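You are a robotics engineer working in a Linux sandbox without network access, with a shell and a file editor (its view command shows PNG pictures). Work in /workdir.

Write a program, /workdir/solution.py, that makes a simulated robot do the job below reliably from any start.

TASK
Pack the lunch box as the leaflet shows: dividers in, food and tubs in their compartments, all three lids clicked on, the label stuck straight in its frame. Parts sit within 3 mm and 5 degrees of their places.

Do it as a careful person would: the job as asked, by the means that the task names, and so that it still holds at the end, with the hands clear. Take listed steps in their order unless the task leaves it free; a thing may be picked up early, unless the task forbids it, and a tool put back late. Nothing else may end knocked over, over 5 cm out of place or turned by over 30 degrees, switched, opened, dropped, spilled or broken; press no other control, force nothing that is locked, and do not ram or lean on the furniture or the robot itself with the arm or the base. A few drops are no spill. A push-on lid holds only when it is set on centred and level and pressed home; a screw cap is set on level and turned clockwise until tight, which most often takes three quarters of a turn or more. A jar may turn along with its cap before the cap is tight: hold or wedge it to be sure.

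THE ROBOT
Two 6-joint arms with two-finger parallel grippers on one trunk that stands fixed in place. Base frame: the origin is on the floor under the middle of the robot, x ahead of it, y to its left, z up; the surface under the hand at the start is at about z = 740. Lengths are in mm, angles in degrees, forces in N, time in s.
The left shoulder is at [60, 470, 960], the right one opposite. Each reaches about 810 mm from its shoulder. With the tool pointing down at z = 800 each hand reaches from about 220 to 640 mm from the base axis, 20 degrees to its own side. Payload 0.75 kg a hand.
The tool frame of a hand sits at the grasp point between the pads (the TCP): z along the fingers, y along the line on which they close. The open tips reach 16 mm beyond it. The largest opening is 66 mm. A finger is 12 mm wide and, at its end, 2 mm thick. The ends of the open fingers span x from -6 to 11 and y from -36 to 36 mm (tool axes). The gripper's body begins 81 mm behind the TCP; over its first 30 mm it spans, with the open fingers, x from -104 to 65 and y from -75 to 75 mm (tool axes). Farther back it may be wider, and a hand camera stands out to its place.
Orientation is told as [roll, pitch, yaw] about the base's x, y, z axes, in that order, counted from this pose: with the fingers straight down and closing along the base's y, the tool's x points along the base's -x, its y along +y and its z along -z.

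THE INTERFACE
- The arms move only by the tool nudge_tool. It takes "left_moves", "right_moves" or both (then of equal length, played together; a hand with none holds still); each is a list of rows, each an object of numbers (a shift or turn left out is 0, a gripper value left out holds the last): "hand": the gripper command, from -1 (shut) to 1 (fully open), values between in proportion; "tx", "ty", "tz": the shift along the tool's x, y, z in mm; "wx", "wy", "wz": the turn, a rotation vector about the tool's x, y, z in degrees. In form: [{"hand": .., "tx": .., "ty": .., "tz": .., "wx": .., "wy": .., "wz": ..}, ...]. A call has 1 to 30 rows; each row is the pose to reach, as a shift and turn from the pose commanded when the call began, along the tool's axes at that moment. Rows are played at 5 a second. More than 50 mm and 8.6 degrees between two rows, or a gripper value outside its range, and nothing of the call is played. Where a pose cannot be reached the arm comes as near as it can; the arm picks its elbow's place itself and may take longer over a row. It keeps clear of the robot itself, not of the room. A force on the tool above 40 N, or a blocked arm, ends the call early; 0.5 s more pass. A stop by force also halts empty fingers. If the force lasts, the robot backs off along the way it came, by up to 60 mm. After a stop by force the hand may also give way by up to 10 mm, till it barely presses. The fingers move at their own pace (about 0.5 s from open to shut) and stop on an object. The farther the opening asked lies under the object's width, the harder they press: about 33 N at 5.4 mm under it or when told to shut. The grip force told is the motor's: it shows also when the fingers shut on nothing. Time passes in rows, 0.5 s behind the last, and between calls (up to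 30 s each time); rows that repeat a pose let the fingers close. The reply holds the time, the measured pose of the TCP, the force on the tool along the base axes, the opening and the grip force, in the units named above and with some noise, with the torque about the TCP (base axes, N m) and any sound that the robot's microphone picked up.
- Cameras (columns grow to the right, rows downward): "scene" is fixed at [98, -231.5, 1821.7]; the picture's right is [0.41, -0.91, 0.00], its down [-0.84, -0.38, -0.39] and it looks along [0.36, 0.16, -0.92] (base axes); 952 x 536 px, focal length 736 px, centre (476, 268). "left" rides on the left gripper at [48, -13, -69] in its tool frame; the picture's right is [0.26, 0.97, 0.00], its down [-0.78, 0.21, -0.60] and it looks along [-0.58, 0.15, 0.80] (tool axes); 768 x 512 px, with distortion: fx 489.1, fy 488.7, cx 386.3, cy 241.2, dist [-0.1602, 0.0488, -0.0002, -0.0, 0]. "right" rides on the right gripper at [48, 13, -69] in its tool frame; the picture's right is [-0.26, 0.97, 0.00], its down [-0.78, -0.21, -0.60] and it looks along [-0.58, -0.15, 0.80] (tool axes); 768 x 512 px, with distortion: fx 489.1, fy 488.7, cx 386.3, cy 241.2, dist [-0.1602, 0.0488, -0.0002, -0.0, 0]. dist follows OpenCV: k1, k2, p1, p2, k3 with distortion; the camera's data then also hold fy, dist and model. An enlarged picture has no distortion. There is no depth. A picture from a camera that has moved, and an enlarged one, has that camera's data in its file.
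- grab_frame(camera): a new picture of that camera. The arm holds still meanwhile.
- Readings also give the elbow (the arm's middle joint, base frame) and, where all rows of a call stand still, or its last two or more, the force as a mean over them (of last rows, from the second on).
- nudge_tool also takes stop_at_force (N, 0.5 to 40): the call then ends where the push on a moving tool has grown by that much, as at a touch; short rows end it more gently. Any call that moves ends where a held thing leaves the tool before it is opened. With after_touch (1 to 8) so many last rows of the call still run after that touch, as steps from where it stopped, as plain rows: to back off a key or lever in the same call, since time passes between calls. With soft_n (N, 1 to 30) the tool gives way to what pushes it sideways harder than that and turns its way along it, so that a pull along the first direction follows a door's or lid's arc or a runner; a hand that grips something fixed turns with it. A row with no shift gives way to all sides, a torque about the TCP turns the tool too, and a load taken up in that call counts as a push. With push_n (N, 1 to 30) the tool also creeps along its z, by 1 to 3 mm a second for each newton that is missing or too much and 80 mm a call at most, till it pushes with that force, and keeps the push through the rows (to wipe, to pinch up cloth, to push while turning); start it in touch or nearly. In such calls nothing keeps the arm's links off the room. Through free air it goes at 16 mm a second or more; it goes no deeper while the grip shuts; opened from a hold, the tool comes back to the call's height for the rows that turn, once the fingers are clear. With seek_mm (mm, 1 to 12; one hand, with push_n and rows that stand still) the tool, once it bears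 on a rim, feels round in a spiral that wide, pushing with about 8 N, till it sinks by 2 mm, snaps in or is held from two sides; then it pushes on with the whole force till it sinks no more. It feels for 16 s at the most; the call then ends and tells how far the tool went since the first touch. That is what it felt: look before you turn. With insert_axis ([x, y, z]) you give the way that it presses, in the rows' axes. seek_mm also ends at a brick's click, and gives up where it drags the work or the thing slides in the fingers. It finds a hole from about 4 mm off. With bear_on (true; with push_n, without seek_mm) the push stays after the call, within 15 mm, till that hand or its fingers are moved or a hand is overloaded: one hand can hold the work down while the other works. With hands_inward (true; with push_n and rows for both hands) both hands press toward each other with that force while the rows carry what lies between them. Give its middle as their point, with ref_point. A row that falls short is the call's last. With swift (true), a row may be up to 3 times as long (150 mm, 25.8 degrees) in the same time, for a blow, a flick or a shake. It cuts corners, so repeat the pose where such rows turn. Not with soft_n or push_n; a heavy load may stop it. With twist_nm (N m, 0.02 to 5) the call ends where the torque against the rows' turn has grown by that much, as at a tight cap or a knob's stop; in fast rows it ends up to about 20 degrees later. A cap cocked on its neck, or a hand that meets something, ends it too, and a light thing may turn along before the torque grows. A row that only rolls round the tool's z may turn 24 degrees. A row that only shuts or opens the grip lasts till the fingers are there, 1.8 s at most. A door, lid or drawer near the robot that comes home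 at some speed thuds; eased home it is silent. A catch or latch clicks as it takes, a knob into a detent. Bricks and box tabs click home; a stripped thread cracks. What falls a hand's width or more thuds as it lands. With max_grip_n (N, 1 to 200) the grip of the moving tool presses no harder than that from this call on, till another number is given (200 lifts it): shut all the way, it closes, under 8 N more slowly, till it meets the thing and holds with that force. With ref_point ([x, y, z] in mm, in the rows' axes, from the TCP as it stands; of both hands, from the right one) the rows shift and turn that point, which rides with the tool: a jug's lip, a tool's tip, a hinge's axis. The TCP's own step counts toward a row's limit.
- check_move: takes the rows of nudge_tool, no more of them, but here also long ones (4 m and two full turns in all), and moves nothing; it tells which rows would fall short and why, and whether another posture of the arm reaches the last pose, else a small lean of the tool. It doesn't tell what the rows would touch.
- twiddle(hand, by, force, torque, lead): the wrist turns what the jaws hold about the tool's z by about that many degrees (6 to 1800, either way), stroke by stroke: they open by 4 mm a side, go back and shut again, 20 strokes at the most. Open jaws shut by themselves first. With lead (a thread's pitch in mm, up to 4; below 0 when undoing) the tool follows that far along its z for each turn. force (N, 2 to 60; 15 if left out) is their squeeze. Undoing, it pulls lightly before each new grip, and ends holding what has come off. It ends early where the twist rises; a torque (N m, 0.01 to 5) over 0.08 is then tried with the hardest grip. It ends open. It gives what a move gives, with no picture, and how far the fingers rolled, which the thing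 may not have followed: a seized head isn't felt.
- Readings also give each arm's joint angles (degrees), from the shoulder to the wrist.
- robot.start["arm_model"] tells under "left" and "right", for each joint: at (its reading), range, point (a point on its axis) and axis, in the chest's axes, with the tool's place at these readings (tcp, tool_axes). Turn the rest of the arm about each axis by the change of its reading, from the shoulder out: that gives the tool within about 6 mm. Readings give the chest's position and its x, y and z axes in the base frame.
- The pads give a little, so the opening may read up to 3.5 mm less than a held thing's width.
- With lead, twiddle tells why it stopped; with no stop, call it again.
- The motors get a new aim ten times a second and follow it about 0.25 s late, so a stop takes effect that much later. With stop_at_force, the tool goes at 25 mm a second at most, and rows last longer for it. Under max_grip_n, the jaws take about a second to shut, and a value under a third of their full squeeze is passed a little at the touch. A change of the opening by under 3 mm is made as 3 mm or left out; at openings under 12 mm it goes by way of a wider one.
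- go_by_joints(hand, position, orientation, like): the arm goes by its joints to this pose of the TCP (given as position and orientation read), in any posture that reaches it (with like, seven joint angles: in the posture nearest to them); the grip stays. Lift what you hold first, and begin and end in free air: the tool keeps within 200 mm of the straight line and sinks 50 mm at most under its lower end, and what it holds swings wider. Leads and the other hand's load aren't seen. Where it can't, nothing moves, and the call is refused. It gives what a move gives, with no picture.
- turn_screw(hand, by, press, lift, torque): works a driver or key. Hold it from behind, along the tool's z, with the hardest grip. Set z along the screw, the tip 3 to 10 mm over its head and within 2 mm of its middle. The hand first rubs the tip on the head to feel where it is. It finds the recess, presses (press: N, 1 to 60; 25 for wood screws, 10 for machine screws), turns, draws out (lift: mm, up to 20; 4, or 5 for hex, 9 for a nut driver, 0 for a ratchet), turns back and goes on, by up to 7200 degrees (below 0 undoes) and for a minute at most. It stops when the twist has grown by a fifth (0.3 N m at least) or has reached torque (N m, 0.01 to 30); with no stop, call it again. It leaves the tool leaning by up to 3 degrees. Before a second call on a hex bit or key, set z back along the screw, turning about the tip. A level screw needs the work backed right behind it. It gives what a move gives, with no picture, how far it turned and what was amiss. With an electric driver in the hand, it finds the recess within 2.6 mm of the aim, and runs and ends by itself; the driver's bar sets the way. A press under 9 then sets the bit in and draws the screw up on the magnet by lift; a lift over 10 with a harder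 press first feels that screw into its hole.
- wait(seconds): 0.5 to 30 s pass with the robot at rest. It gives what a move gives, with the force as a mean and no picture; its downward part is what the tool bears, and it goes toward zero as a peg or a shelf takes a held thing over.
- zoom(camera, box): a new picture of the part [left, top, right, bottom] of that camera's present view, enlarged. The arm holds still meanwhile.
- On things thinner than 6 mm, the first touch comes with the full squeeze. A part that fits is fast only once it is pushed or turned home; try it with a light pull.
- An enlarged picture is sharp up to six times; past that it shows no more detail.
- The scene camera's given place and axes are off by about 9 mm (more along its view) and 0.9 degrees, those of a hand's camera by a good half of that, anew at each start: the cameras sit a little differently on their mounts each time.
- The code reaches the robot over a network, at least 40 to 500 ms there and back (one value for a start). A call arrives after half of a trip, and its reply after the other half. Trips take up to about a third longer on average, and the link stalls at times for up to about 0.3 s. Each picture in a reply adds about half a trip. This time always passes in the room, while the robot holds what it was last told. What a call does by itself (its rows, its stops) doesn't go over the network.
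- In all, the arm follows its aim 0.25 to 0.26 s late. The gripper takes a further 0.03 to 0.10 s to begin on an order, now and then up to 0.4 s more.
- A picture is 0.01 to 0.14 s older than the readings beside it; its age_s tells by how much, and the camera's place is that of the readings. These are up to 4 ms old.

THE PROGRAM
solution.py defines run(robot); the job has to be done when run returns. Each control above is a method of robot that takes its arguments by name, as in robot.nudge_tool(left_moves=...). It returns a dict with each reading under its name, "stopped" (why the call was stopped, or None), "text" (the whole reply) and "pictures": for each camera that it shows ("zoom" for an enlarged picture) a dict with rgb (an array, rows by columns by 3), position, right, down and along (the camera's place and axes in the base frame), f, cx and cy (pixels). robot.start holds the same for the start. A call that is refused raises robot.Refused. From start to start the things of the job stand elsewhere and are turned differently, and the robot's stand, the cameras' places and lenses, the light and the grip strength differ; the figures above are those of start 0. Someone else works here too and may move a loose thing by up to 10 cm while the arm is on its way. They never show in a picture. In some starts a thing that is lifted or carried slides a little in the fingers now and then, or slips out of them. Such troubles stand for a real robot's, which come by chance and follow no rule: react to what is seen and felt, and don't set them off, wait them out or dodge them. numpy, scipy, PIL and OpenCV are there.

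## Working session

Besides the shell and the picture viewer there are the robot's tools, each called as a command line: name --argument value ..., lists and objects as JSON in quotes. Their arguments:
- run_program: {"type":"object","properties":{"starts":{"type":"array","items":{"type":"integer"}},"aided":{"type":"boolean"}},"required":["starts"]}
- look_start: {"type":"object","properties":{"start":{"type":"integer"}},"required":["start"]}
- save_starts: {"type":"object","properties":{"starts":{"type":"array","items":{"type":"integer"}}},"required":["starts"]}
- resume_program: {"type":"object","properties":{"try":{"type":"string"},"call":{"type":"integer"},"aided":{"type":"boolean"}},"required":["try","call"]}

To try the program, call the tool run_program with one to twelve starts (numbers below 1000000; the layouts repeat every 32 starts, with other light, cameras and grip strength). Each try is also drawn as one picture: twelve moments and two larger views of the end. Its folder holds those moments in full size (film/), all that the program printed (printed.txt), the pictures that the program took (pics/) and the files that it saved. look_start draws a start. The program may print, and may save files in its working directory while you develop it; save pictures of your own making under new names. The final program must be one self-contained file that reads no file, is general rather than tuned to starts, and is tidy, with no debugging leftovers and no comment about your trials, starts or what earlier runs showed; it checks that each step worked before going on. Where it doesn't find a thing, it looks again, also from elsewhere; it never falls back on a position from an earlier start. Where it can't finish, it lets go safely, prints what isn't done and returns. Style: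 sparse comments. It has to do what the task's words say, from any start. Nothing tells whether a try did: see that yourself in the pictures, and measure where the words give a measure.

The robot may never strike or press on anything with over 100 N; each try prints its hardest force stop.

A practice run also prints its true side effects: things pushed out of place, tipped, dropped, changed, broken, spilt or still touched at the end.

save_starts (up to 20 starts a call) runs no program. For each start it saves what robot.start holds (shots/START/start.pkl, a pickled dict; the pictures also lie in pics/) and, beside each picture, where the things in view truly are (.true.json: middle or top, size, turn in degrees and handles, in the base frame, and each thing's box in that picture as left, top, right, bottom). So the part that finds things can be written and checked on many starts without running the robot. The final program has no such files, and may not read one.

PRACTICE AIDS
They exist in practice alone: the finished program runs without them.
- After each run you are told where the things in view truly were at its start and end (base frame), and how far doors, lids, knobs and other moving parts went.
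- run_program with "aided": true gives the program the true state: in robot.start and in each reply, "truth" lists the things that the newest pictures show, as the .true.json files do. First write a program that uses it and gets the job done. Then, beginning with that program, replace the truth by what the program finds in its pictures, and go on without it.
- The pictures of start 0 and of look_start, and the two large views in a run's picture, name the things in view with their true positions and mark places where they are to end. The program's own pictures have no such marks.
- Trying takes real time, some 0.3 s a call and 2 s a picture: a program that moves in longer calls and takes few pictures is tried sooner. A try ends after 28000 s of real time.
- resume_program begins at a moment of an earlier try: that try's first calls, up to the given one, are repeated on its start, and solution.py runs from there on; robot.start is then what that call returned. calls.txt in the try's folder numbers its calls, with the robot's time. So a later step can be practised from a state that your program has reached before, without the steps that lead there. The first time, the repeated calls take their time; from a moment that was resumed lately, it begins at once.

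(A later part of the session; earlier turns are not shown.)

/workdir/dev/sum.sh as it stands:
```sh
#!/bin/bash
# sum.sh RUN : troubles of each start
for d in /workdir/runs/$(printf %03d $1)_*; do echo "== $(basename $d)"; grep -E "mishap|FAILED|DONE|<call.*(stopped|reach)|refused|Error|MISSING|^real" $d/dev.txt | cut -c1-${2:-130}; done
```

run_program --starts '[21,0,22,26,11,19]' --aided true

```text
start 21: the program ran to its end; ended at 287 s after 165 calls; force stops 0; side effects: none; picture: runs/050_start21/film.png
truly, at the start (base frame, mm): cream lunch box middle [371.0, -240.0, 765.0], turned -174.0 degrees; long divider middle [615.0, -265.0, 766.0], turned -91.0 degrees; short divider middle [545.0, -264.0, 766.0], turned -91.0 degrees; short divider middle [580.0, -265.0, 766.0], turned -91.0 degrees; small croquette middle [340.0, 223.0, 759.0], turned -87.0 degrees; glazed rib middle [346.0, 124.0, 758.0], turned -87.0 degrees; rice roll slice middle [351.0, 28.0, 755.0], turned -87.0 degrees; rice roll slice middle [276.0, 24.0, 755.0], turned -87.0 degrees; chicken bite middle [262.0, 223.0, 758.0], turned -87.0 degrees; chicken bite middle [266.0, 156.0, 758.0], turned -87.0 degrees; chicken bite middle [270.0, 89.0, 758.0], turned -87.0 degrees; radish tub middle [468.0, -76.0, 755.0], turned 165.0 degrees; sauce tub middle [525.0, 219.0, 755.0], turned -106.0 degrees; lunch box label middle [578.0, -523.0, 815.0], turned -122.0 degrees; round tub lid middle [595.0, -12.0, 745.0], turned -165.0 degrees; round tub lid middle [605.0, 97.0, 745.0], turned -150.0 degrees
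truly, at the end (base frame, mm): cream lunch box middle [368.0, -239.0, 765.0], turned -176.0 degrees; long divider middle [368.0, -239.0, 764.0], turned 4.0 degrees; short divider middle [409.0, -236.0, 764.0], turned -86.0 degrees; short divider middle [328.0, -242.0, 764.0], turned -86.0 degrees; small croquette middle [340.0, 223.0, 759.0], turned -87.0 degrees; glazed rib middle [346.0, 124.0, 758.0], turned -87.0 degrees; rice roll slice middle [351.0, 28.0, 755.0], turned -87.0 degrees; rice roll slice middle [276.0, 24.0, 755.0], turned -87.0 degrees; chicken bite middle [262.0, 223.0, 758.0], turned -87.0 degrees; chicken bite middle [266.0, 156.0, 758.0], turned -87.0 degrees; chicken bite middle [270.0, 89.0, 758.0], turned -87.0 degrees; radish tub middle [468.0, -76.0, 755.0], turned 165.0 degrees; sauce tub middle [525.0, 219.0, 755.0], turned -106.0 degrees; lunch box label middle [578.0, -523.0, 815.0], turned -122.0 degrees; round tub lid middle [595.0, -12.0, 745.0], turned -165.0 degrees; round tub lid middle [605.0, 97.0, 745.0], turned -150.0 degrees

start 0: the program ran to its end; ended at 472 s after 239 calls; force stops 0; side effects: none; picture: runs/050_start0/film.png
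truly, at the start (base frame, mm): cream lunch box middle [429.0, -148.0, 765.0], turned -93.0 degrees; long divider middle [673.0, -144.0, 766.0], turned -76.0 degrees; short divider middle [605.0, -161.0, 766.0], turned -76.0 degrees; short divider middle [639.0, -153.0, 766.0], turned -76.0 degrees; small croquette middle [427.0, 293.0, 759.0], turned -94.0 degrees; glazed rib middle [419.0, 194.0, 758.0], turned -94.0 degrees; rice roll slice middle [412.0, 99.0, 755.0], turned -94.0 degrees; rice roll slice middle [336.0, 105.0, 755.0], turned -94.0 degrees; chicken bite middle [350.0, 304.0, 758.0], turned -94.0 degrees; chicken bite middle [345.0, 237.0, 758.0], turned -94.0 degrees; chicken bite middle [339.0, 170.0, 758.0], turned -94.0 degrees; radish tub middle [718.0, 197.0, 755.0], turned 111.0 degrees; sauce tub middle [574.0, 187.0, 755.0], turned 140.0 degrees; lunch box label middle [577.0, -442.0, 815.0], turned -83.0 degrees; round tub lid middle [609.0, 66.0, 745.0], turned 114.0 degrees; round tub lid middle [578.0, 283.0, 745.0], turned -166.0 degrees
truly, at the end (base frame, mm): cream lunch box middle [435.0, -116.0, 765.0], turned -98.0 degrees; long divider middle [435.0, -116.0, 764.0], turned -98.0 degrees; short divider middle [429.0, -156.0, 764.0], turned -8.0 degrees; short divider middle [441.0, -76.0, 764.0], turned 172.0 degrees; small croquette middle [427.0, 293.0, 759.0], turned -94.0 degrees; glazed rib middle [419.0, 194.0, 758.0], turned -94.0 degrees; rice roll slice middle [412.0, 99.0, 755.0], turned -94.0 degrees; rice roll slice middle [336.0, 105.0, 755.0], turned -94.0 degrees; chicken bite middle [350.0, 304.0, 758.0], turned -94.0 degrees; chicken bite middle [345.0, 237.0, 758.0], turned -94.0 degrees; chicken bite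 middle [339.0, 170.0, 758.0], turned -94.0 degrees; radish tub middle [718.0, 197.0, 755.0], turned 111.0 degrees; sauce tub middle [574.0, 187.0, 755.0], turned 140.0 degrees; lunch box label middle [577.0, -442.0, 815.0], turned -83.0 degrees; round tub lid middle [609.0, 66.0, 745.0], turned 114.0 degrees; round tub lid middle [578.0, 283.0, 745.0], turned -166.0 degrees

start 22: the program ran to its end; ended at 321 s after 176 calls; force stops 0; side effects: none; picture: runs/050_start22/film.png
truly, at the start (base frame, mm): cream lunch box middle [383.0, -81.0, 765.0], turned -92.0 degrees; long divider middle [582.0, -108.0, 766.0], turned -95.0 degrees; short divider middle [513.0, -102.0, 766.0], turned -95.0 degrees; short divider middle [548.0, -105.0, 766.0], turned -95.0 degrees; small croquette middle [358.0, 306.0, 759.0], turned -89.0 degrees; glazed rib middle [360.0, 206.0, 758.0], turned -89.0 degrees; rice roll slice middle [362.0, 111.0, 755.0], turned -89.0 degrees; rice roll slice middle [286.0, 109.0, 755.0], turned -89.0 degrees; chicken bite middle [280.0, 308.0, 758.0], turned -89.0 degrees; chicken bite middle [282.0, 242.0, 758.0], turned -89.0 degrees; chicken bite middle [283.0, 175.0, 758.0], turned -89.0 degrees; radish tub middle [564.0, 52.0, 755.0], turned -92.0 degrees; sauce tub middle [548.0, 356.0, 755.0], turned -15.0 degrees; lunch box label middle [546.0, -396.0, 815.0], turned -77.0 degrees; round tub lid middle [505.0, 171.0, 745.0], turned 72.0 degrees; round tub lid middle [666.0, 270.0, 745.0], turned -7.0 degrees
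truly, at the end (base frame, mm): cream lunch box middle [378.0, -79.0, 765.0], turned -92.0 degrees; long divider middle [378.0, -79.0, 764.0], turned -91.0 degrees; short divider middle [377.0, -119.0, 764.0], turned 178.0 degrees; short divider middle [379.0, -38.0, 764.0], turned 178.0 degrees; small croquette middle [358.0, 306.0, 759.0], turned -89.0 degrees; glazed rib middle [360.0, 206.0, 758.0], turned -89.0 degrees; rice roll slice middle [362.0, 111.0, 755.0], turned -89.0 degrees; rice roll slice middle [286.0, 109.0, 755.0], turned -89.0 degrees; chicken bite middle [280.0, 308.0, 758.0], turned -89.0 degrees; chicken bite middle [282.0, 242.0, 758.0], turned -89.0 degrees; chicken bite middle [283.0, 175.0, 758.0], turned -89.0 degrees; radish tub middle [564.0, 52.0, 755.0], turned -92.0 degrees; sauce tub middle [548.0, 356.0, 755.0], turned -15.0 degrees; lunch box label middle [546.0, -396.0, 815.0], turned -77.0 degrees; round tub lid middle [505.0, 171.0, 745.0], turned 72.0 degrees; round tub lid middle [666.0, 270.0, 745.0], turned -7.0 degrees

start 26: the program ran to its end; ended at 312 s after 164 calls; force stops 0; side effects: none; picture: runs/050_start26/film.png
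truly, at the start (base frame, mm): cream lunch box middle [409.0, -237.0, 765.0], turned -106.0 degrees; long divider middle [668.0, -211.0, 766.0], turned -92.0 degrees; short divider middle [598.0, -209.0, 766.0], turned -92.0 degrees; short divider middle [633.0, -210.0, 766.0], turned -92.0 degrees; small croquette middle [407.0, 163.0, 759.0], turned -93.0 degrees; glazed rib middle [402.0, 64.0, 758.0], turned -93.0 degrees; rice roll slice middle [397.0, -31.0, 755.0], turned -93.0 degrees; rice roll slice middle [321.0, -28.0, 755.0], turned -93.0 degrees; chicken bite middle [330.0, 172.0, 758.0], turned -93.0 degrees; chicken bite middle [326.0, 105.0, 758.0], turned -93.0 degrees; chicken bite middle [323.0, 38.0, 758.0], turned -93.0 degrees; radish tub middle [529.0, 96.0, 755.0], turned 155.0 degrees; sauce tub middle [554.0, -38.0, 755.0], turned 152.0 degrees; lunch box label middle [647.0, -523.0, 815.0], turned -106.0 degrees; round tub lid middle [638.0, 55.0, 745.0], turned -33.0 degrees; round tub lid middle [634.0, 159.0, 745.0], turned -80.0 degrees
truly, at the end (base frame, mm): cream lunch box middle [403.0, -227.0, 765.0], turned -107.0 degrees; long divider middle [403.0, -227.0, 764.0], turned -107.0 degrees; short divider middle [391.0, -265.0, 764.0], turned -17.0 degrees; short divider middle [415.0, -189.0, 764.0], turned -17.0 degrees; small croquette middle [407.0, 163.0, 759.0], turned -93.0 degrees; glazed rib middle [402.0, 64.0, 758.0], turned -93.0 degrees; rice roll slice middle [397.0, -31.0, 755.0], turned -93.0 degrees; rice roll slice middle [321.0, -28.0, 755.0], turned -93.0 degrees; chicken bite middle [330.0, 172.0, 758.0], turned -93.0 degrees; chicken bite middle [326.0, 105.0, 758.0], turned -93.0 degrees; chicken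 bite middle [323.0, 38.0, 758.0], turned -93.0 degrees; radish tub middle [529.0, 96.0, 755.0], turned 155.0 degrees; sauce tub middle [554.0, -38.0, 755.0], turned 152.0 degrees; lunch box label middle [647.0, -523.0, 815.0], turned -106.0 degrees; round tub lid middle [638.0, 55.0, 745.0], turned -33.0 degrees; round tub lid middle [634.0, 159.0, 745.0], turned -80.0 degrees

start 11: the program ran to its end; ended at 335 s after 183 calls; force stops 0; side effects: none; picture: runs/050_start11/film.png
truly, at the start (base frame, mm): cream lunch box middle [419.0, -227.0, 765.0], turned 104.0 degrees; long divider middle [663.0, -173.0, 766.0], turned -86.0 degrees; short divider middle [594.0, -179.0, 766.0], turned -86.0 degrees; short divider middle [628.0, -176.0, 766.0], turned -86.0 degrees; small croquette middle [399.0, 226.0, 759.0], turned -89.0 degrees; glazed rib middle [401.0, 126.0, 758.0], turned -89.0 degrees; rice roll slice middle [402.0, 31.0, 755.0], turned -89.0 degrees; rice roll slice middle [326.0, 30.0, 755.0], turned -89.0 degrees; chicken bite middle [322.0, 229.0, 758.0], turned -89.0 degrees; chicken bite middle [322.0, 162.0, 758.0], turned -89.0 degrees; chicken bite middle [323.0, 95.0, 758.0], turned -89.0 degrees; radish tub middle [560.0, 102.0, 755.0], turned -74.0 degrees; sauce tub middle [526.0, -31.0, 755.0], turned 1.0 degrees; lunch box label middle [609.0, -417.0, 815.0], turned -89.0 degrees; round tub lid middle [654.0, 102.0, 745.0], turned -85.0 degrees; round tub lid middle [608.0, 235.0, 745.0], turned -36.0 degrees
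truly, at the end (base frame, mm): cream lunch box middle [423.0, -233.0, 765.0], turned 105.0 degrees; long divider middle [425.0, -231.0, 787.0], turned -76.0 degrees; short divider middle [599.0, -179.0, 766.0], turned -85.0 degrees; short divider middle [634.0, -177.0, 766.0], turned -85.0 degrees; small croquette middle [399.0, 226.0, 759.0], turned -89.0 degrees; glazed rib middle [401.0, 126.0, 758.0], turned -89.0 degrees; rice roll slice middle [402.0, 31.0, 755.0], turned -89.0 degrees; rice roll slice middle [326.0, 30.0, 755.0], turned -89.0 degrees; chicken bite middle [322.0, 229.0, 758.0], turned -89.0 degrees; chicken bite middle [322.0, 162.0, 758.0], turned -89.0 degrees; chicken bite middle [323.0, 95.0, 758.0], turned -89.0 degrees; radish tub middle [560.0, 102.0, 755.0], turned -74.0 degrees; sauce tub middle [526.0, -31.0, 755.0], turned 1.0 degrees; lunch box label middle [609.0, -417.0, 815.0], turned -89.0 degrees; round tub lid middle [654.0, 102.0, 745.0], turned -85.0 degrees; round tub lid middle [608.0, 235.0, 745.0], turned -36.0 degrees

start 19: the program ran to its end; ended at 342 s after 170 calls; force stops 0; side effects: none; picture: runs/050_start19/film.png
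truly, at the start (base frame, mm): cream lunch box middle [345.0, -5.0, 765.0], turned 90.0 degrees; long divider middle [565.0, 4.0, 766.0], turned -90.0 degrees; short divider middle [495.0, 4.0, 766.0], turned -90.0 degrees; short divider middle [530.0, 4.0, 766.0], turned -90.0 degrees; small croquette middle [315.0, 397.0, 759.0], turned -83.0 degrees; glazed rib middle [327.0, 297.0, 758.0], turned -83.0 degrees; rice roll slice middle [338.0, 203.0, 755.0], turned -83.0 degrees; rice roll slice middle [263.0, 194.0, 755.0], turned -83.0 degrees; chicken bite middle [237.0, 392.0, 758.0], turned -83.0 degrees; chicken bite middle [245.0, 325.0, 758.0], turned -83.0 degrees; chicken bite middle [253.0, 259.0, 758.0], turned -83.0 degrees; radish tub middle [520.0, 464.0, 755.0], turned 89.0 degrees; sauce tub middle [440.0, 283.0, 755.0], turned -99.0 degrees; lunch box label middle [467.0, -235.0, 815.0], turned -75.0 degrees; round tub lid middle [526.0, 183.0, 745.0], turned 85.0 degrees; round tub lid middle [695.0, 310.0, 745.0], turned 130.0 degrees
truly, at the end (base frame, mm): cream lunch box middle [347.0, -16.0, 765.0], turned 88.0 degrees; long divider middle [347.0, -16.0, 764.0], turned -92.0 degrees; short divider middle [346.0, -57.0, 764.0], turned -2.0 degrees; short divider middle [348.0, 24.0, 764.0], turned -2.0 degrees; small croquette middle [315.0, 397.0, 759.0], turned -83.0 degrees; glazed rib middle [327.0, 297.0, 758.0], turned -83.0 degrees; rice roll slice middle [338.0, 203.0, 755.0], turned -83.0 degrees; rice roll slice middle [263.0, 194.0, 755.0], turned -83.0 degrees; chicken bite middle [237.0, 392.0, 758.0], turned -83.0 degrees; chicken bite middle [245.0, 325.0, 758.0], turned -83.0 degrees; chicken bite middle [253.0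, 259.0, 758.0], turned -83.0 degrees; radish tub middle [520.0, 464.0, 755.0], turned 89.0 degrees; sauce tub middle [440.0, 283.0, 755.0], turned -99.0 degrees; lunch box label middle [467.0, -235.0, 815.0], turned -75.0 degrees; round tub lid middle [526.0, 183.0, 745.0], turned 85.0 degrees; round tub lid middle [695.0, 310.0, 745.0], turned 130.0 degrees
```

```bash
cd /workdir && dev/sum.sh 50; cat dev/ev.sh; cat dev/build.sh; wc -l src/*.py
```

```text
== 050_start0
[93]    mishap the right hand met something on its way down
[113]    mishap the right hand met something on its way down
[128]    mishap the long divider doesn't meet the wall
[147]    mishap the right hand met something on its way down
DONE
real 670 s, cpu 61 s, sim 471.5
== 050_start11
[89]    mishap the right hand met something on its way down
[113]    mishap the right hand met something on its way down
[132]    mishap the long divider doesn't meet the wall
[147]    mishap the long divider doesn't meet the wall
[162]    mishap the long divider doesn't meet the wall
[179]    mishap the right hand met something on its way down
FAILED the long divider doesn't go into its place
    c.pack(c.things[:3]); print('DONE')
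   <call 180 t=328.1> stopped in row 10 (right hand): the force on the tool changed by as much as was asked; the commanded pose no
real 490 s, cpu 51 s, sim 334.8
== 050_start19
DONE
real 435 s, cpu 49 s, sim 341.9
== 050_start21
DONE
real 376 s, cpu 45 s, sim 286.4
== 050_start22
DONE
real 415 s, cpu 49 s, sim 321.0
== 050_start26
DONE
real 416 s, cpu 46 s, sim 311.6
#!/bin/bash
# ev.sh run first last [drop] : the log between two calls without routine lines
awk -v a=$2 -v b=$3 '{ if (match($0,/^\[[0-9]+\]/)) n=substr($0,2,RLENGTH-2)+0; if (n>=a && n<=b) print }' /workdir/runs/$1/dev.txt | grep -v -E "${4:-sight|traced|lies| way | came }" | cut -c1-${5:-190}
#!/bin/bash
# build.sh final | build.sh [-r RUN CALL] [extra dev files]
cd /workdir
if [ "$1" = final ]; then cat src/*.py | grep -v -E '^\s*(dbg|checkpoint)\(' > solution.py
else
  cat src/*.py > solution.py
  if [ "$1" = -r ]; then
    python3 -c "
import glob,base64,zlib
f=glob.glob('runs/$2*/cp_$3.pkl')[0]
print('\n_CALL=$3\n_STATE=%r'%base64.b64encode(zlib.compress(open(f,'rb').read())).decode())" >> solution.py || exit 1
    shift 3
  fi
  cat "$@" dev/wrap.py >> solution.py
fi
python3 -m py_compile solution.py
   300 src/10_core.py
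   268 src/20_arm.py
   226 src/30_calib.py
   315 src/40_things.py
   166 src/50_plan.py
   326 src/60_cell.py
   472 src/70_job.py
   329 src/80_lids.py
  2402 total
```

```bash
cd /workdir && cat src/70_job.py
```

```text
# ---------------------------------------------------------------- pick and place

SKIRT = 8.5
SMALL = (CROQUETTE, RIB, BITE, ROLL, RADISH, SAUCE, TUB_LID, CAPPED_TUB)
SLIDING = np.array([3.0, 0.7, 2.0, 0.5, 3.0, 2.0])


def holds(arm, kind):
    return arm.gap == 0 and arm.width > max(0.5, kind.width - 8)


class Packer(Cell):
    def lookout(self, arm, tool, thing, gap):
        """A pose close above a grasp from which the hand's camera sees the thing."""
        points, solids = hand_points(gap), self.solids()
        for height in range(80 if thing.kind is BIG_LID else int(thing.kind.height - thing.kind.hold) + 22, 130, 6):
            for pose in (tool * Pose([14, 0, height / tool.R[2, 2]]), tool * Pose([0, 0, height / tool.R[2, 2]])):
                if clearance([pose], points, solids)[0] > 11 and arm.joints(pose, None, 2, 2) is not None:
                    return pose
        return tool.up(CARRY - TABLE)

    def spot(self, arm, thing):
        """Corrects a loose thing's pose by the hand's camera; for a thing in the box, the arm's."""
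        kind, before = thing.kind, thing.pose
        if thing.box and kind is not BIG_LID:
            self.trimmed_glance(arm)
            return
        view = self.glance(arm)
        if isinstance(kind, Divider):
            pose, fitting, visible = fit_pose(kind, thing.pose, [view], LYING * [0, 1, 1, 1, 1, 0.3] + 0.01, 6.0)
            seen = fitting > 0.6 and visible > 0.06
            thing.put(pose, thing.box)
        elif kind is TUB_LID:
            seen = kind.traced(view, before)
            thing.put(seen or before)
        else:
            seen = self.resight(view, thing, 9, 0)
        if not seen:
            thing.put(before)
            # A thing that the scene camera has twice put in the same place is there.
            if not (thing.last and norm(thing.last.p - before.p) < 3):
                thing.lose()
                raise Mishap("the %s isn't where it was" % kind.name)
        dbg("   spot", before.to(thing.pose)[[0, 1, 5]])

    def hide_others(self, view, thing):
        for solid in walls(self.box.pose, *BOX, 3):
            if (view.pose.p - solid.pose.p) @ unit((solid.pose.p - self.box.pose.p) * [1, 1, 0]) > 0:
                view.hide(solid.corners(), 2)
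        for other in self.things:
            if other.box and other is not thing and other.seat.p[2] + other.kind.height > thing.seat.p[2] + 10:
                view.hide(other.pose(other.kind.hull), 1.2 * view.pixels_per_mm(other.pose.p))

    def take(self, thing, plan):
        """Returns the thing's pose in tool axes."""
        arm, kind = plan.arm, thing.kind
        wide = max(plan.gap, 36 * (kind in (LONG, SHORT)))
        self.travel(arm, self.lookout(arm, thing.pose * plan.taking, thing, wide), gap=wide)
        self.spot(arm, thing)
        if wide > plan.gap:
            arm.set_gap(plan.gap)
        tool = thing.pose * plan.taking
        height = max(kind.height - kind.hold + 12, min(arm.pose.p[2] - tool.p[2], 45))
        above = tool * Pose([0, 0, height / tool.R[2, 2]])
        above = above if arm.joints(above, arm.q, 2, 2) is not None else tool.up(height)
        arm.go(above, speed=70)
        if plan.gap - grip_width(kind) < 12:
            arm.settle(above, 1.0, PAD, 2.5, 1.5)
        self.lower(arm, tool, 14 if thing.box else 45)
        # Rounded food that is gripped too high is squeezed out of the fingers.
        aim, tall = tool.up(-0.8 * (kind.rough > 1.5)), kind.height > 35
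        arm.rest(aim, 1.0 if thing.box else 2.2 if tall else 1.5, PAD, 2.5 if tall else 1.5, 1.2, 3)
        width = arm.set_gap(0, kind.squeeze, slack=False)
        dbg("   grip", tool.to(arm.pose), "width %.1f force %.1f" % (width, arm.reply[arm.side + "_finger_force"]))
        if abs(width - kind.width) > 4.5 or width < 0.8 or arm.pose(PAD)[2] - aim(PAD)[2] > 4.5:
            arm.set_gap(plan.gap)
            raise Mishap("the fingers missed the %s" % kind.name)
        held, ideal = arm.pose.inv() * thing.pose, plan.hanging.inv()
        ideal.p[[0, 2]] += (held(plan.taking(PAD)) - ideal(plan.taking(PAD)))[[0, 2]]
        roll = np.degrees(np.arcsin(plan.taking.R[1, 2]))
        if kind in (LONG, SHORT) and abs(roll) > 12:
            # Leaning fingers swing a divider's foot out and the rack with it, so that is drawn back.
            arm.go(arm.pose.shifted(thing.pose.R[:, 1] * (np.sign(roll) * 9 - roll)), speed=30, free=False)
        return ideal

    def lower(self, arm, goal, step, lag=4.5, speed=45):
        """Goes down in steps, so that whatever is in the way is only touched lightly."""
        way = arm.pose.p - goal.p
        way = way if norm(way[:2]) > 3.5 else UP * way[2]
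        count = max(1, int(np.ceil((way[2] - 2) / step)))
        for left in range(count - 1, -1, -1):
            stage = goal.shifted(way * left / count)
            done = arm.go(stage, speed=speed)
            dbg("      lower", stage.to(arm.pose), arm.force)
            if not done or arm.pose.p[2] - stage.p[2] > lag:
                # This lag says nothing about where the command lies.
                arm.command = arm.sent if done else arm.command
                raise Mishap("the %s hand met something on its way down" % arm.side)

    def withdraw(self, arm):
        """Draws the open fingers back along their own length."""
        back = arm.pose * Pose([0, 0, -26])
        if arm.pose.p[2] < CARRY + 10 and arm.pose.R[2, 2] > -0.995 and arm.joints(back, arm.q, 2, 2) is not None:
            arm.go(back, speed=50)

    def in_hand(self, arm, thing, held, views):
        if thing.kind in (LONG, SHORT):
            held = self.pivoted(arm, thing.kind, held, views[1])
            shift, fitting, gain = thing.kind.slid(views[0], arm.pose * held, 16)
            dbg("   slid %.1f fit %.2f gain %.2f" % (shift.p[0], fitting, gain))
            return held * shift if fitting > 0.9 and gain > 0.035 and norm(shift.p) > 3 else held
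        sigma = SLIDING / thing.kind.rough ** np.array([0, 1, 0.5, 1, 1, 2])
        pose, fitting, visible = fit_pose(thing.kind.boxed, arm.pose * held, views, sigma, 7.0, arm.pose * Pose(PAD))
        dbg("   in hand", held.to(arm.pose.inv() * pose), "fit %.2f vis %.2f" % (fitting, visible), pose.p, "%.1f %.1f" % (pose.yaw, pose.tilt), truth_of("", pose.p))
        return arm.pose.inv() * pose if fitting > 0.35 and visible > 0.15 else held

    def pivoted(self, arm, kind, held, view):
        """Seen nearly edge-on, a divider shows no more than how far it has turned between the pads."""
        def turned_by(angle):
            return Pose(PAD, ry(angle)) * Pose(-PAD) * held

        def angle_of(pose):
            return held.to(arm.pose.inv() * pose)[4]

        fits = [fit_pose(kind, arm.pose * turned_by(angle), [view], [1.5, 0.5, 1.5, 0.3, 8, 0.15], 3.0, arm.pose * Pose(PAD))
                for angle in (0, -7, 7, -14, 14, -20, 20)]
        pose, fitting, visible = max(fits, key=lambda fit: fit[1] * fit[2] - 0.0003 * abs(angle_of(fit[0])))
        angle = angle_of(pose)
        dbg("   pivoted %.1f fit %.2f vis %.2f" % (angle, fitting, visible), truth_of("", pose.p), Pose().to((arm.pose * turned_by(angle)).inv() * pose))
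        return turned_by(angle) if fitting > 0.5 and visible > 0.04 and abs(angle) > 2.5 else held

    def tool_for(self, kind, goal, held, plan):
        """The tool's pose that brings the held thing to its goal; round and soft things aren't set level anew."""
        tool = goal * held.inv()
        if kind.round or kind.rough > 1:
            R = (goal * plan.hanging).R
            R = R if kind.round else rz(goal.yaw - Pose(R=R @ held.R).yaw) @ R
            middle = UP * kind.height / 2
            # Let go from leaning fingers, a thing slides a little down the lower one.
            tool = Pose(goal(middle) - R @ held(middle) - 2.4 * R[2, 1] * R[:, 1] * [1, 1, 0], R)
        return tool

    def carry(self, thing, plan, held, seat):
        """Brings a gripped thing above its seat in the box or, with no seat, its spot on the table. Returns goal and held."""
        arm, kind = plan.arm, thing.kind
        goal = self.box.pose * seat if seat else plan.end
        tool = self.tool_for(kind, goal, held, plan)
        change = arm.pose.to(tool)
        if seat and norm(change[:3]) < 15 and norm(change[3:]) < 14 and kind not in (LONG, SHORT, TUB_LID, BIG_LID):
            arm.go(arm.pose.up(3), tool.up(3), speed=20)
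            return goal, held
        # Long things hang far down once they turn in the fingers.
        level, look = (CARRY + 30, CARRY + 22) if kind in (LONG, SHORT, BIG_LID) else (CARRY + 10, CARRY)
        while look > CARRY and arm.joints(tool.up(look - goal.p[2]), None, 6, 2) is None:
            look -= 2
        above = tool.up(look - goal.p[2] if seat else 25)
        self.travel(arm, above, thing, held, level=level)
        if not holds(arm, kind):
            raise Mishap("the %s slipped out" % kind.name)
        if not seat:
            return goal, held
        views = [self.box_view()]
        # Under the big lid the rim shows too poorly for more than a check.
        if not self.resight_box(views[0], 12, 4, 0.55 if kind is BIG_LID else 0.78):
            self.track_box()
        if norm((self.box.pose * seat).p - goal.p) > 12:
            raise Mishap("the box has moved")
        if norm(arm.pose.p - above.p) > 40:
            self.travel(arm, above, thing, held, level=level)
            views = [self.box_view()]
        if kind is BIG_LID:
            views.append(self.glance(arm))
        elif kind in (LONG, SHORT):
            views.append(self.trimmed_glance(arm, (arm.pose * held)(kind.hull)))
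        else:
            views = [self.trimmed_glance(arm, (arm.pose * held)(kind.hull))]
            for other in self.things:
                if other.box and kind.marks is None:
                    views[0].hide(other.pose(other.kind.hull))
        return self.box.pose * seat, self.in_hand(arm, thing, held, views)

    def set_down(self, thing, plan, goal, held, boxed):
        arm, kind = plan.arm, thing.kind
        tool = self.tool_for(kind, goal, held, plan)
        middle = held(UP * kind.height / 2)
        if kind is BIG_LID and boxed:
            self.hook_on(arm, goal, held)
            arm.set_gap(24)
            return thing.put(goal, self.box)
        if kind in (LONG, SHORT):
            seat = self.box.pose.inv() * goal
            self.slot_in(arm, thing, seat, held)
            goal = self.box.pose * seat
            arm.relax()
        elif boxed and kind is TUB_LID:
            arm.go(tool.up(9), speed=50)
            arm.settle(tool.up(9), 0.5, middle, 1.2, 1.0)
        elif boxed and arm.pose.p[2] > tool.p[2] + 15:
            entry = tool.up(TABLE + BOX[2] + 3 - goal.p[2])
            arm.go(entry, speed=50)
            arm.settle(entry, 1.2, middle, 2.0, 1.2)
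        if kind not in (LONG, SHORT):
            self.lower(arm, tool.up(1.5), 16 if boxed else 30)
            arm.rest(tool.up(1.5), 0.7 if boxed else 2.5, middle, 1.2, 1.2, 6)
        dbg("   release", tool.to(arm.pose), arm.force)
        if not holds(arm, kind):
            raise Mishap("the %s slipped out" % kind.name)
        gap = self.room_to_open(arm, thing, goal.p[2] if kind is not TUB_LID else TABLE)
        if arm.set_gap(gap, slack=False) < gap - 1.5:
            # Fingers that are wedged between the walls would drag the box along.
            arm.set_gap(arm.width)
        self.withdraw(arm)
        thing.put(goal, self.box if boxed else None)

    def slot_in(self, arm, thing, seat, held):
        """Dips one end of a divider between its guides, sets it against that wall, and then lets the other end in."""
        half, home = thing.kind.half[0], FLOOR - BOX[2]

        def tool(end, shift, first, second):
            slope = np.degrees(np.arcsin((second - first) / (2 * half)))
            return self.box.pose * seat * Pose([end * shift, 0, (first + second) / 2 - home], ry(end * slope)) * held.inv()

        def spare(end):
            q = arm.joints(tool(end, 5, -10, 9), arm.q, 0.5, 0.0)
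            return -np.inf if q is None else min(np.abs(q - arm.limits.T).min(), abs(q[4]))

        def centre(which, first, second):
            arm.settle(tool(end, 0.3, first, second), 1.4, held([which * half, 0, 0]), 2.5, 0.7, 1)
            dbg("      centre", end, tool(end, 0.3, first, second).to(arm.pose), arm.force)

        def push(shift, first, second):
            """Returns whether the box gave way. It turns as it does, so the aim follows it."""
            nonlocal held
            tip, before = np.array([end * half, 0, 8]), self.box.pose * seat
            arm.go(tool(end, shift, first, second), speed=20, free=False)
            dbg("      slot", end, tool(end, shift, first, second).to(arm.pose), arm.force)
            seen = self.resight_box(self.box_view(), 12, 4)
            held = held * Pose([tip[0] - ((self.box.pose * seat).inv() * arm.pose * held)(tip)[0], 0, 0])
            dbg("      drag", seen, (before.inv() * self.box.pose * seat)(tip) - tip, "%.2f" % (before.inv() * self.box.pose * seat).yaw)
            return not seen or end * ((before.inv() * self.box.pose * seat)(tip) - tip)[0] > 0.9

        # Each try drags the box a little, so the ends take turns where the arm allows.
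        end = max((1, -1), key=spare)
        end, thing.dips = -end if thing.dips % 2 and spare(-end) > 8 else end, thing.dips + 1
        arm.go(tool(end, -5, 7, 26), speed=50)
        arm.settle(tool(end, -5, 7, 26), 1.2, held([end * half, 0, 0]), 2.0, 0.5, 6)
        arm.go(tool(end, -5, -3, 16), speed=20, free=False)
        if not any(push(shift, -8, 10) for shift in (3.5, 3, 3, 3, 3)):
            raise Mishap("the %s doesn't meet the wall" % thing.kind.name)
        centre(end, -8, 10)
        push(2, -12, -3.5)
        arm.go(tool(end, 0.8, -12, -3.5), tool(end, 0.5, -12, -8.5), speed=15, free=False)
        centre(-end, -12, -8.5)
        seated = tool(end, 0, home, home)
        try:
            self.lower(arm, tool(end, 0.3, -16, -16), 15, 5.5, 20)
            self.lower(arm, seated, 8, 6)
        except Mishap:
            # Caught at one end, it turns and wedges, and would lift the box unless it is set level first.
            held = self.pivoted(arm, thing.kind, held, self.glance(arm))
            arm.go(tool(end, 0, -6, -6), speed=15, free=False)
            raise
        arm.go(seated.up(max(-5, arm.pose.p[2] - seated.p[2] - 6)), speed=20, free=False)

    def hook_on(self, arm, goal, held):
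        """Hangs one corner of the big lid over the box, draws it against the walls and then lets the rest down."""
        far = -np.sign(held.inv().p[0])
        side = -np.sign(goal.inv()(arm.shoulder)[1])
        outward = np.array([far, side, 0.0])
        corner = outward * BOX + UP * SKIRT

        def tool(shift, height, lean):
            lid = goal * Pose(corner + shift * outward + height * UP, rot(lean * np.array([-5 * side, 3.5 * far, 0])))
            return lid * Pose(-corner) * held.inv()

        arm.go(tool(3, SKIRT + 5, 1), speed=40)
        arm.settle(tool(3, SKIRT + 5, 1), 1.2, held(corner), 1.5, 0.6)
        for stage in (tool(3, 1.5, 1), tool(-2.5, 1.5, 1), tool(-2.5, 0.5, 0.4), tool(-2, -1.5, 0)):
            arm.go(stage, speed=14, free=False)
            dbg("      hook", stage.to(arm.pose), arm.force, truth_of("cream"))

    def room_to_open(self, arm, thing, floor):
        """The opening that leaves the fingers about as far from other things as from the one they let go."""
        solids = self.solids(thing) + [Solid(standing(0, 0, 0), 2000, 2000, floor - 1)]
        for play in (9, 7, 5.5, 4.5, 3.5):
            gap = min(OPENING, arm.width + 2 * play)
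            if clearance([arm.pose], hand_points(round(gap)), solids)[0] > play / 2 - 1:
                break
        return gap

    def free_room(self):
        """Points of the table and the tray, and how far each is from anything that isn't a known loose thing."""
        centre, half = (440, 50), (250, 370)
        view = self.scene(centre, half)
        top, seen, grid = view.flat(view.rgb, centre, half, TABLE, 2.0)
        level = top.mean(2)
        plain = seen & (np.ptp(top, axis=2) < 0.14 * level) & (np.abs(np.log(level / cv2.medianBlur(level, 5))) < 0.05)
        plain &= np.abs(np.log(level / view.brightness)) < 0.35
        for thing in self.things:
            if thing.pose and thing.kind in SMALL:
                plain |= solid_of(thing.kind, thing.pose).distance(grid + 15 * UP) < 22
        plain[:3] = plain[-3:] = plain[:, :3] = plain[:, -3:] = False
        room = 2.0 * cv2.distanceTransform(cv2.medianBlur(plain.view(np.uint8), 3), cv2.DIST_L2, 5)
        return grid, np.minimum(room, solid_of(LUNCH_BOX, self.box.pose).distance(grid + 15 * UP))

    def relay(self, thing, goal, solids, ground, aside):
        """The cost of going by way of a free spot, and the plan to that spot."""
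        kind, (grid, room), best = thing.kind, ground, (np.inf, None)
        for solid in solids:
            room = np.minimum(room, solid.distance(grid + 8 * UP))
        reach = np.array([np.linalg.norm((grid - arm.shoulder)[..., :2], axis=-1) for arm in self.arms])
        distances = [norm((thing.pose.p - arm.shoulder)[:2]) for arm in self.arms]
        # The best spots are in easy reach of both hands; a far thing may first have to be drawn nearer to one.
        wishes = [(np.abs(reach.max(0) - 560), False)] * 6
        if min(distances) > 640 or aside:
            wishes += [(np.abs(reach[np.argmin(distances)] - 580), True)] * 4
        barred = (room < kind.half[1] + 7) | (np.linalg.norm(grid - thing.pose.p, axis=-1) < 100 * aside)
        cramped = 3 * np.maximum(kind.half[0] + 30 - room, 0) + 1e4 * barred
        for unease, roundabout in wishes:
            index = np.unravel_index((unease + cramped).argmin(), room.shape)
            if cramped[index] >= 1e4 or best[0] < 8:
                break
            for yaw in (0,) if kind.round else range(0, 180, 30):
                spot = standing(*grid[index][:2], self.floor_at(grid[index]), yaw)
                if Solid(spot, *kind.half, 10, kind.corner).distance(grid[room < 1] + 5 * UP).min(initial=9) < 6:
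                    continue
                second = best_plan(self.arms, kind, spot, goal, solids, self.leaflet)
                rest = second.cost if second else 14 if roundabout and (aside or unease[index] < 40) else np.inf
                first = rest < best[0] and best_plan(self.arms, kind, thing.pose, spot, solids, self.leaflet)
                if first and first.cost + rest < best[0]:
                    best = (first.cost + rest, first)
            cramped[np.linalg.norm(grid - grid[index], axis=-1) < 30] = 2e4
        return best

    def choose(self, thing, aside, ground, without=None):
        """The plan for a thing's next move, what it costs with what must follow, and whether it ends in the box."""
        kind, goal, solids = thing.kind, self.box.pose * thing.place, self.solids(thing, without)
        plan = not aside and best_plan(self.arms, kind, thing.pose, goal, solids, self.leaflet,
                                       (4, 2.5, 1) if thing.box and kind is not BIG_LID else (7, 4.5),
                                       (lambda arm, q: 10 * self.covering(arm, q)) if kind is BIG_LID else None)
        cost = plan.cost if plan else np.inf
        if kind in SMALL and (not plan or cost > 12 and not thing.box):
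            detour, first = self.relay(thing, goal, solids, ground(), aside)
            if detour + 6 < cost:
                return first, detour, False
        return plan, cost, True

    def in_the_way(self, thing, ground, most):
        """A neighbour, or something between the hands, without which a thing could be moved for less than most."""
        def distance(other):
            return min(norm(other.pose.p - thing.pose.p), 50 + norm(other.pose.p[:2] - [440, 0]) + 100 * bool(other.box))

        others = [other for other in self.things if other is not thing and other.pose and other.kind in SMALL]
        options = [(self.choose(thing, False, ground, other)[1], k, other)
                   for k, other in enumerate(sorted(others, key=distance)[:4])]
        return next((other for cost, _, other in sorted(options) if cost < most and self.choose(other, True, ground)[0]), None)

    def move(self, thing, aside=False):
        """One pick and place toward the thing's place, or to a spot aside. Returns whether it went to its place."""
        kind, ground = thing.kind, functools.lru_cache(self.free_room)
        plan, cost, boxed = self.choose(thing, aside, ground)
        neighbour = cost > 30 and not aside and self.in_the_way(thing, ground, cost - 14)
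        if neighbour:
            self.fetch(neighbour, aside=True)
            return False
        if not plan:
            raise Stuck("the %s can't be brought to its place" % kind.name)
        dbg(thing.kind.name, plan.arm.side, "boxed" if boxed else "relay", "cost %.1f lean %.0f" % (plan.cost, 180 - plan.taking.tilt), plan.end.p, plan.arm.joints(thing.pose * plan.taking), plan.arm.joints(plan.end * plan.hanging))
        held = self.take(thing, plan)
        boxed = self.deliver(thing, plan, held, boxed)
        self.park(plan.arm)
        return boxed

    def deliver(self, thing, plan, held, boxed):
        """Carries a gripped thing to the end of its plan; if it won't go there, back to where it came from."""
        arm, kind, seat = plan.arm, thing.kind, self.box.pose.inv() * plan.end if boxed else None
        origin, back = (thing.pose, thing.box and thing.seat), False
        thing.lose()
        for attempt in range(6):
            try:
                goal, held = self.carry(thing, plan, held, seat)
                self.set_down(thing, plan, goal, held, bool(seat))
                return boxed and not back
            except Mishap as mishap:
                dbg("   mishap", mishap)
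                if not holds(arm, kind):
                    thing.lose((arm.pose * held).p)
                    if seat and norm((self.box.pose * seat).p - thing.last.p) < 25 and kind not in (LONG, SHORT):
                        thing.put(self.box.pose * seat, self.box)
                    raise
                if (attempt > 2 or isinstance(mishap, OutOfReach)) and kind not in (LONG, SHORT):
                    (plan.end, seat), back = origin, True
        raise Failed("the %s doesn't go into its place" % kind.name)

    def fetch(self, thing, aside=False):
        """Goes on until a thing has been set down at its place, or aside."""
        spotted = False
        while True:
            checkpoint(self)
            thing.tries += 1
            if thing.tries > 12:
                raise Failed("the %s isn't in its place" % thing.kind.name)
            try:
                if not thing.pose:
                    self.find(thing)
                if not thing.box and not spotted:
                    self.update(thing)
                spotted = False
                if self.move(thing, aside) or aside and not thing.box:
                    return
            except Mishap as mishap:
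                dbg("   mishap", mishap)
                spotted = isinstance(mishap, OutOfReach)
                for arm in self.arms:
                    if arm.gap:
                        self.withdraw(arm)
                    self.park(arm)
                self.inspect()
                if not aside and thing.miss()[0] < 2.3 and thing.miss()[1] < 4:
                    return

    def inspect(self):
        """Measures where the things in the box lie."""
        view = self.track_box()
        blocked = view.hidden.copy()
        for thing in self.things:
            view.hidden = blocked.copy()
            if thing.slotted:
                self.resight_divider(view, thing)
            elif thing.box:
                self.hide_others(view, thing)
                seen = self.resight(view, thing, 8, 2 if thing.kind.half[0] > 50 else 12)
                dbg("   lies", thing.kind.name, seen, thing.place.to(thing.seat)[[0, 1]], "%.1f" % wrap(thing.seat.yaw - thing.place.yaw, 180), true_seat(thing))
                if not seen and self.shown(view, thing):
                    thing.lose()

    def resight_divider(self, view, thing):
        """The one that went in last may stand with an end beside its guides."""
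        newest = thing is [other for other in self.things if other.box][-1]
        for first, second in itertools.product((0, 7.5, -7.5) if newest else (0,), repeat=2):
            guess = standing(0, (first + second) / 2, 0, np.degrees((second - first) / (2 * thing.kind.half[0])))
            pose, fitting, _ = fit_pose(thing.kind, self.box.pose * thing.place * guess, [view],
                                        [0.01, 0.6, 0.02, 0.02, 0.02, 0.3 if first or second else 0.09], 1.5)
            dbg("   lies", thing.kind.name, "%.2f" % fitting, first, second, (self.box.pose * thing.place).to(pose)[[0, 1]], true_seat(thing))
            if fitting > 0.7:
                return thing.put(pose, self.box)

    def shown(self, view, thing):
        return view.shows(thing.pose(thing.look.outline(thing.pose, view.pose.p)[0])).mean() > 0.4

    def pack(self, things):
        """Moves the things in their order until all lie in their places."""
        while True:
            amiss = [thing for thing in things if max(thing.miss()[0], 0.62 * thing.miss()[1]) > thing.limit]
            for thing in things:
                thing.limit = thing.limit if thing in amiss else max(thing.limit, 2.3)
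            if not amiss:
                return
            thing, middle_bite = amiss[0], self.of_kind(BITE)[-1]
            thing.placings += bool(thing.box)
            thing.limit = 1.7 + 0.25 * thing.placings
            try:
                if thing.kind is BITE and thing is not middle_bite and middle_bite.box:
                    self.fetch(middle_bite, aside=True)
                self.fetch(thing)
            except Stuck:
                if thing.miss()[0] > 10 or thing.miss()[1] > 16:
                    raise
                thing.limit = 10
            self.inspect()
```

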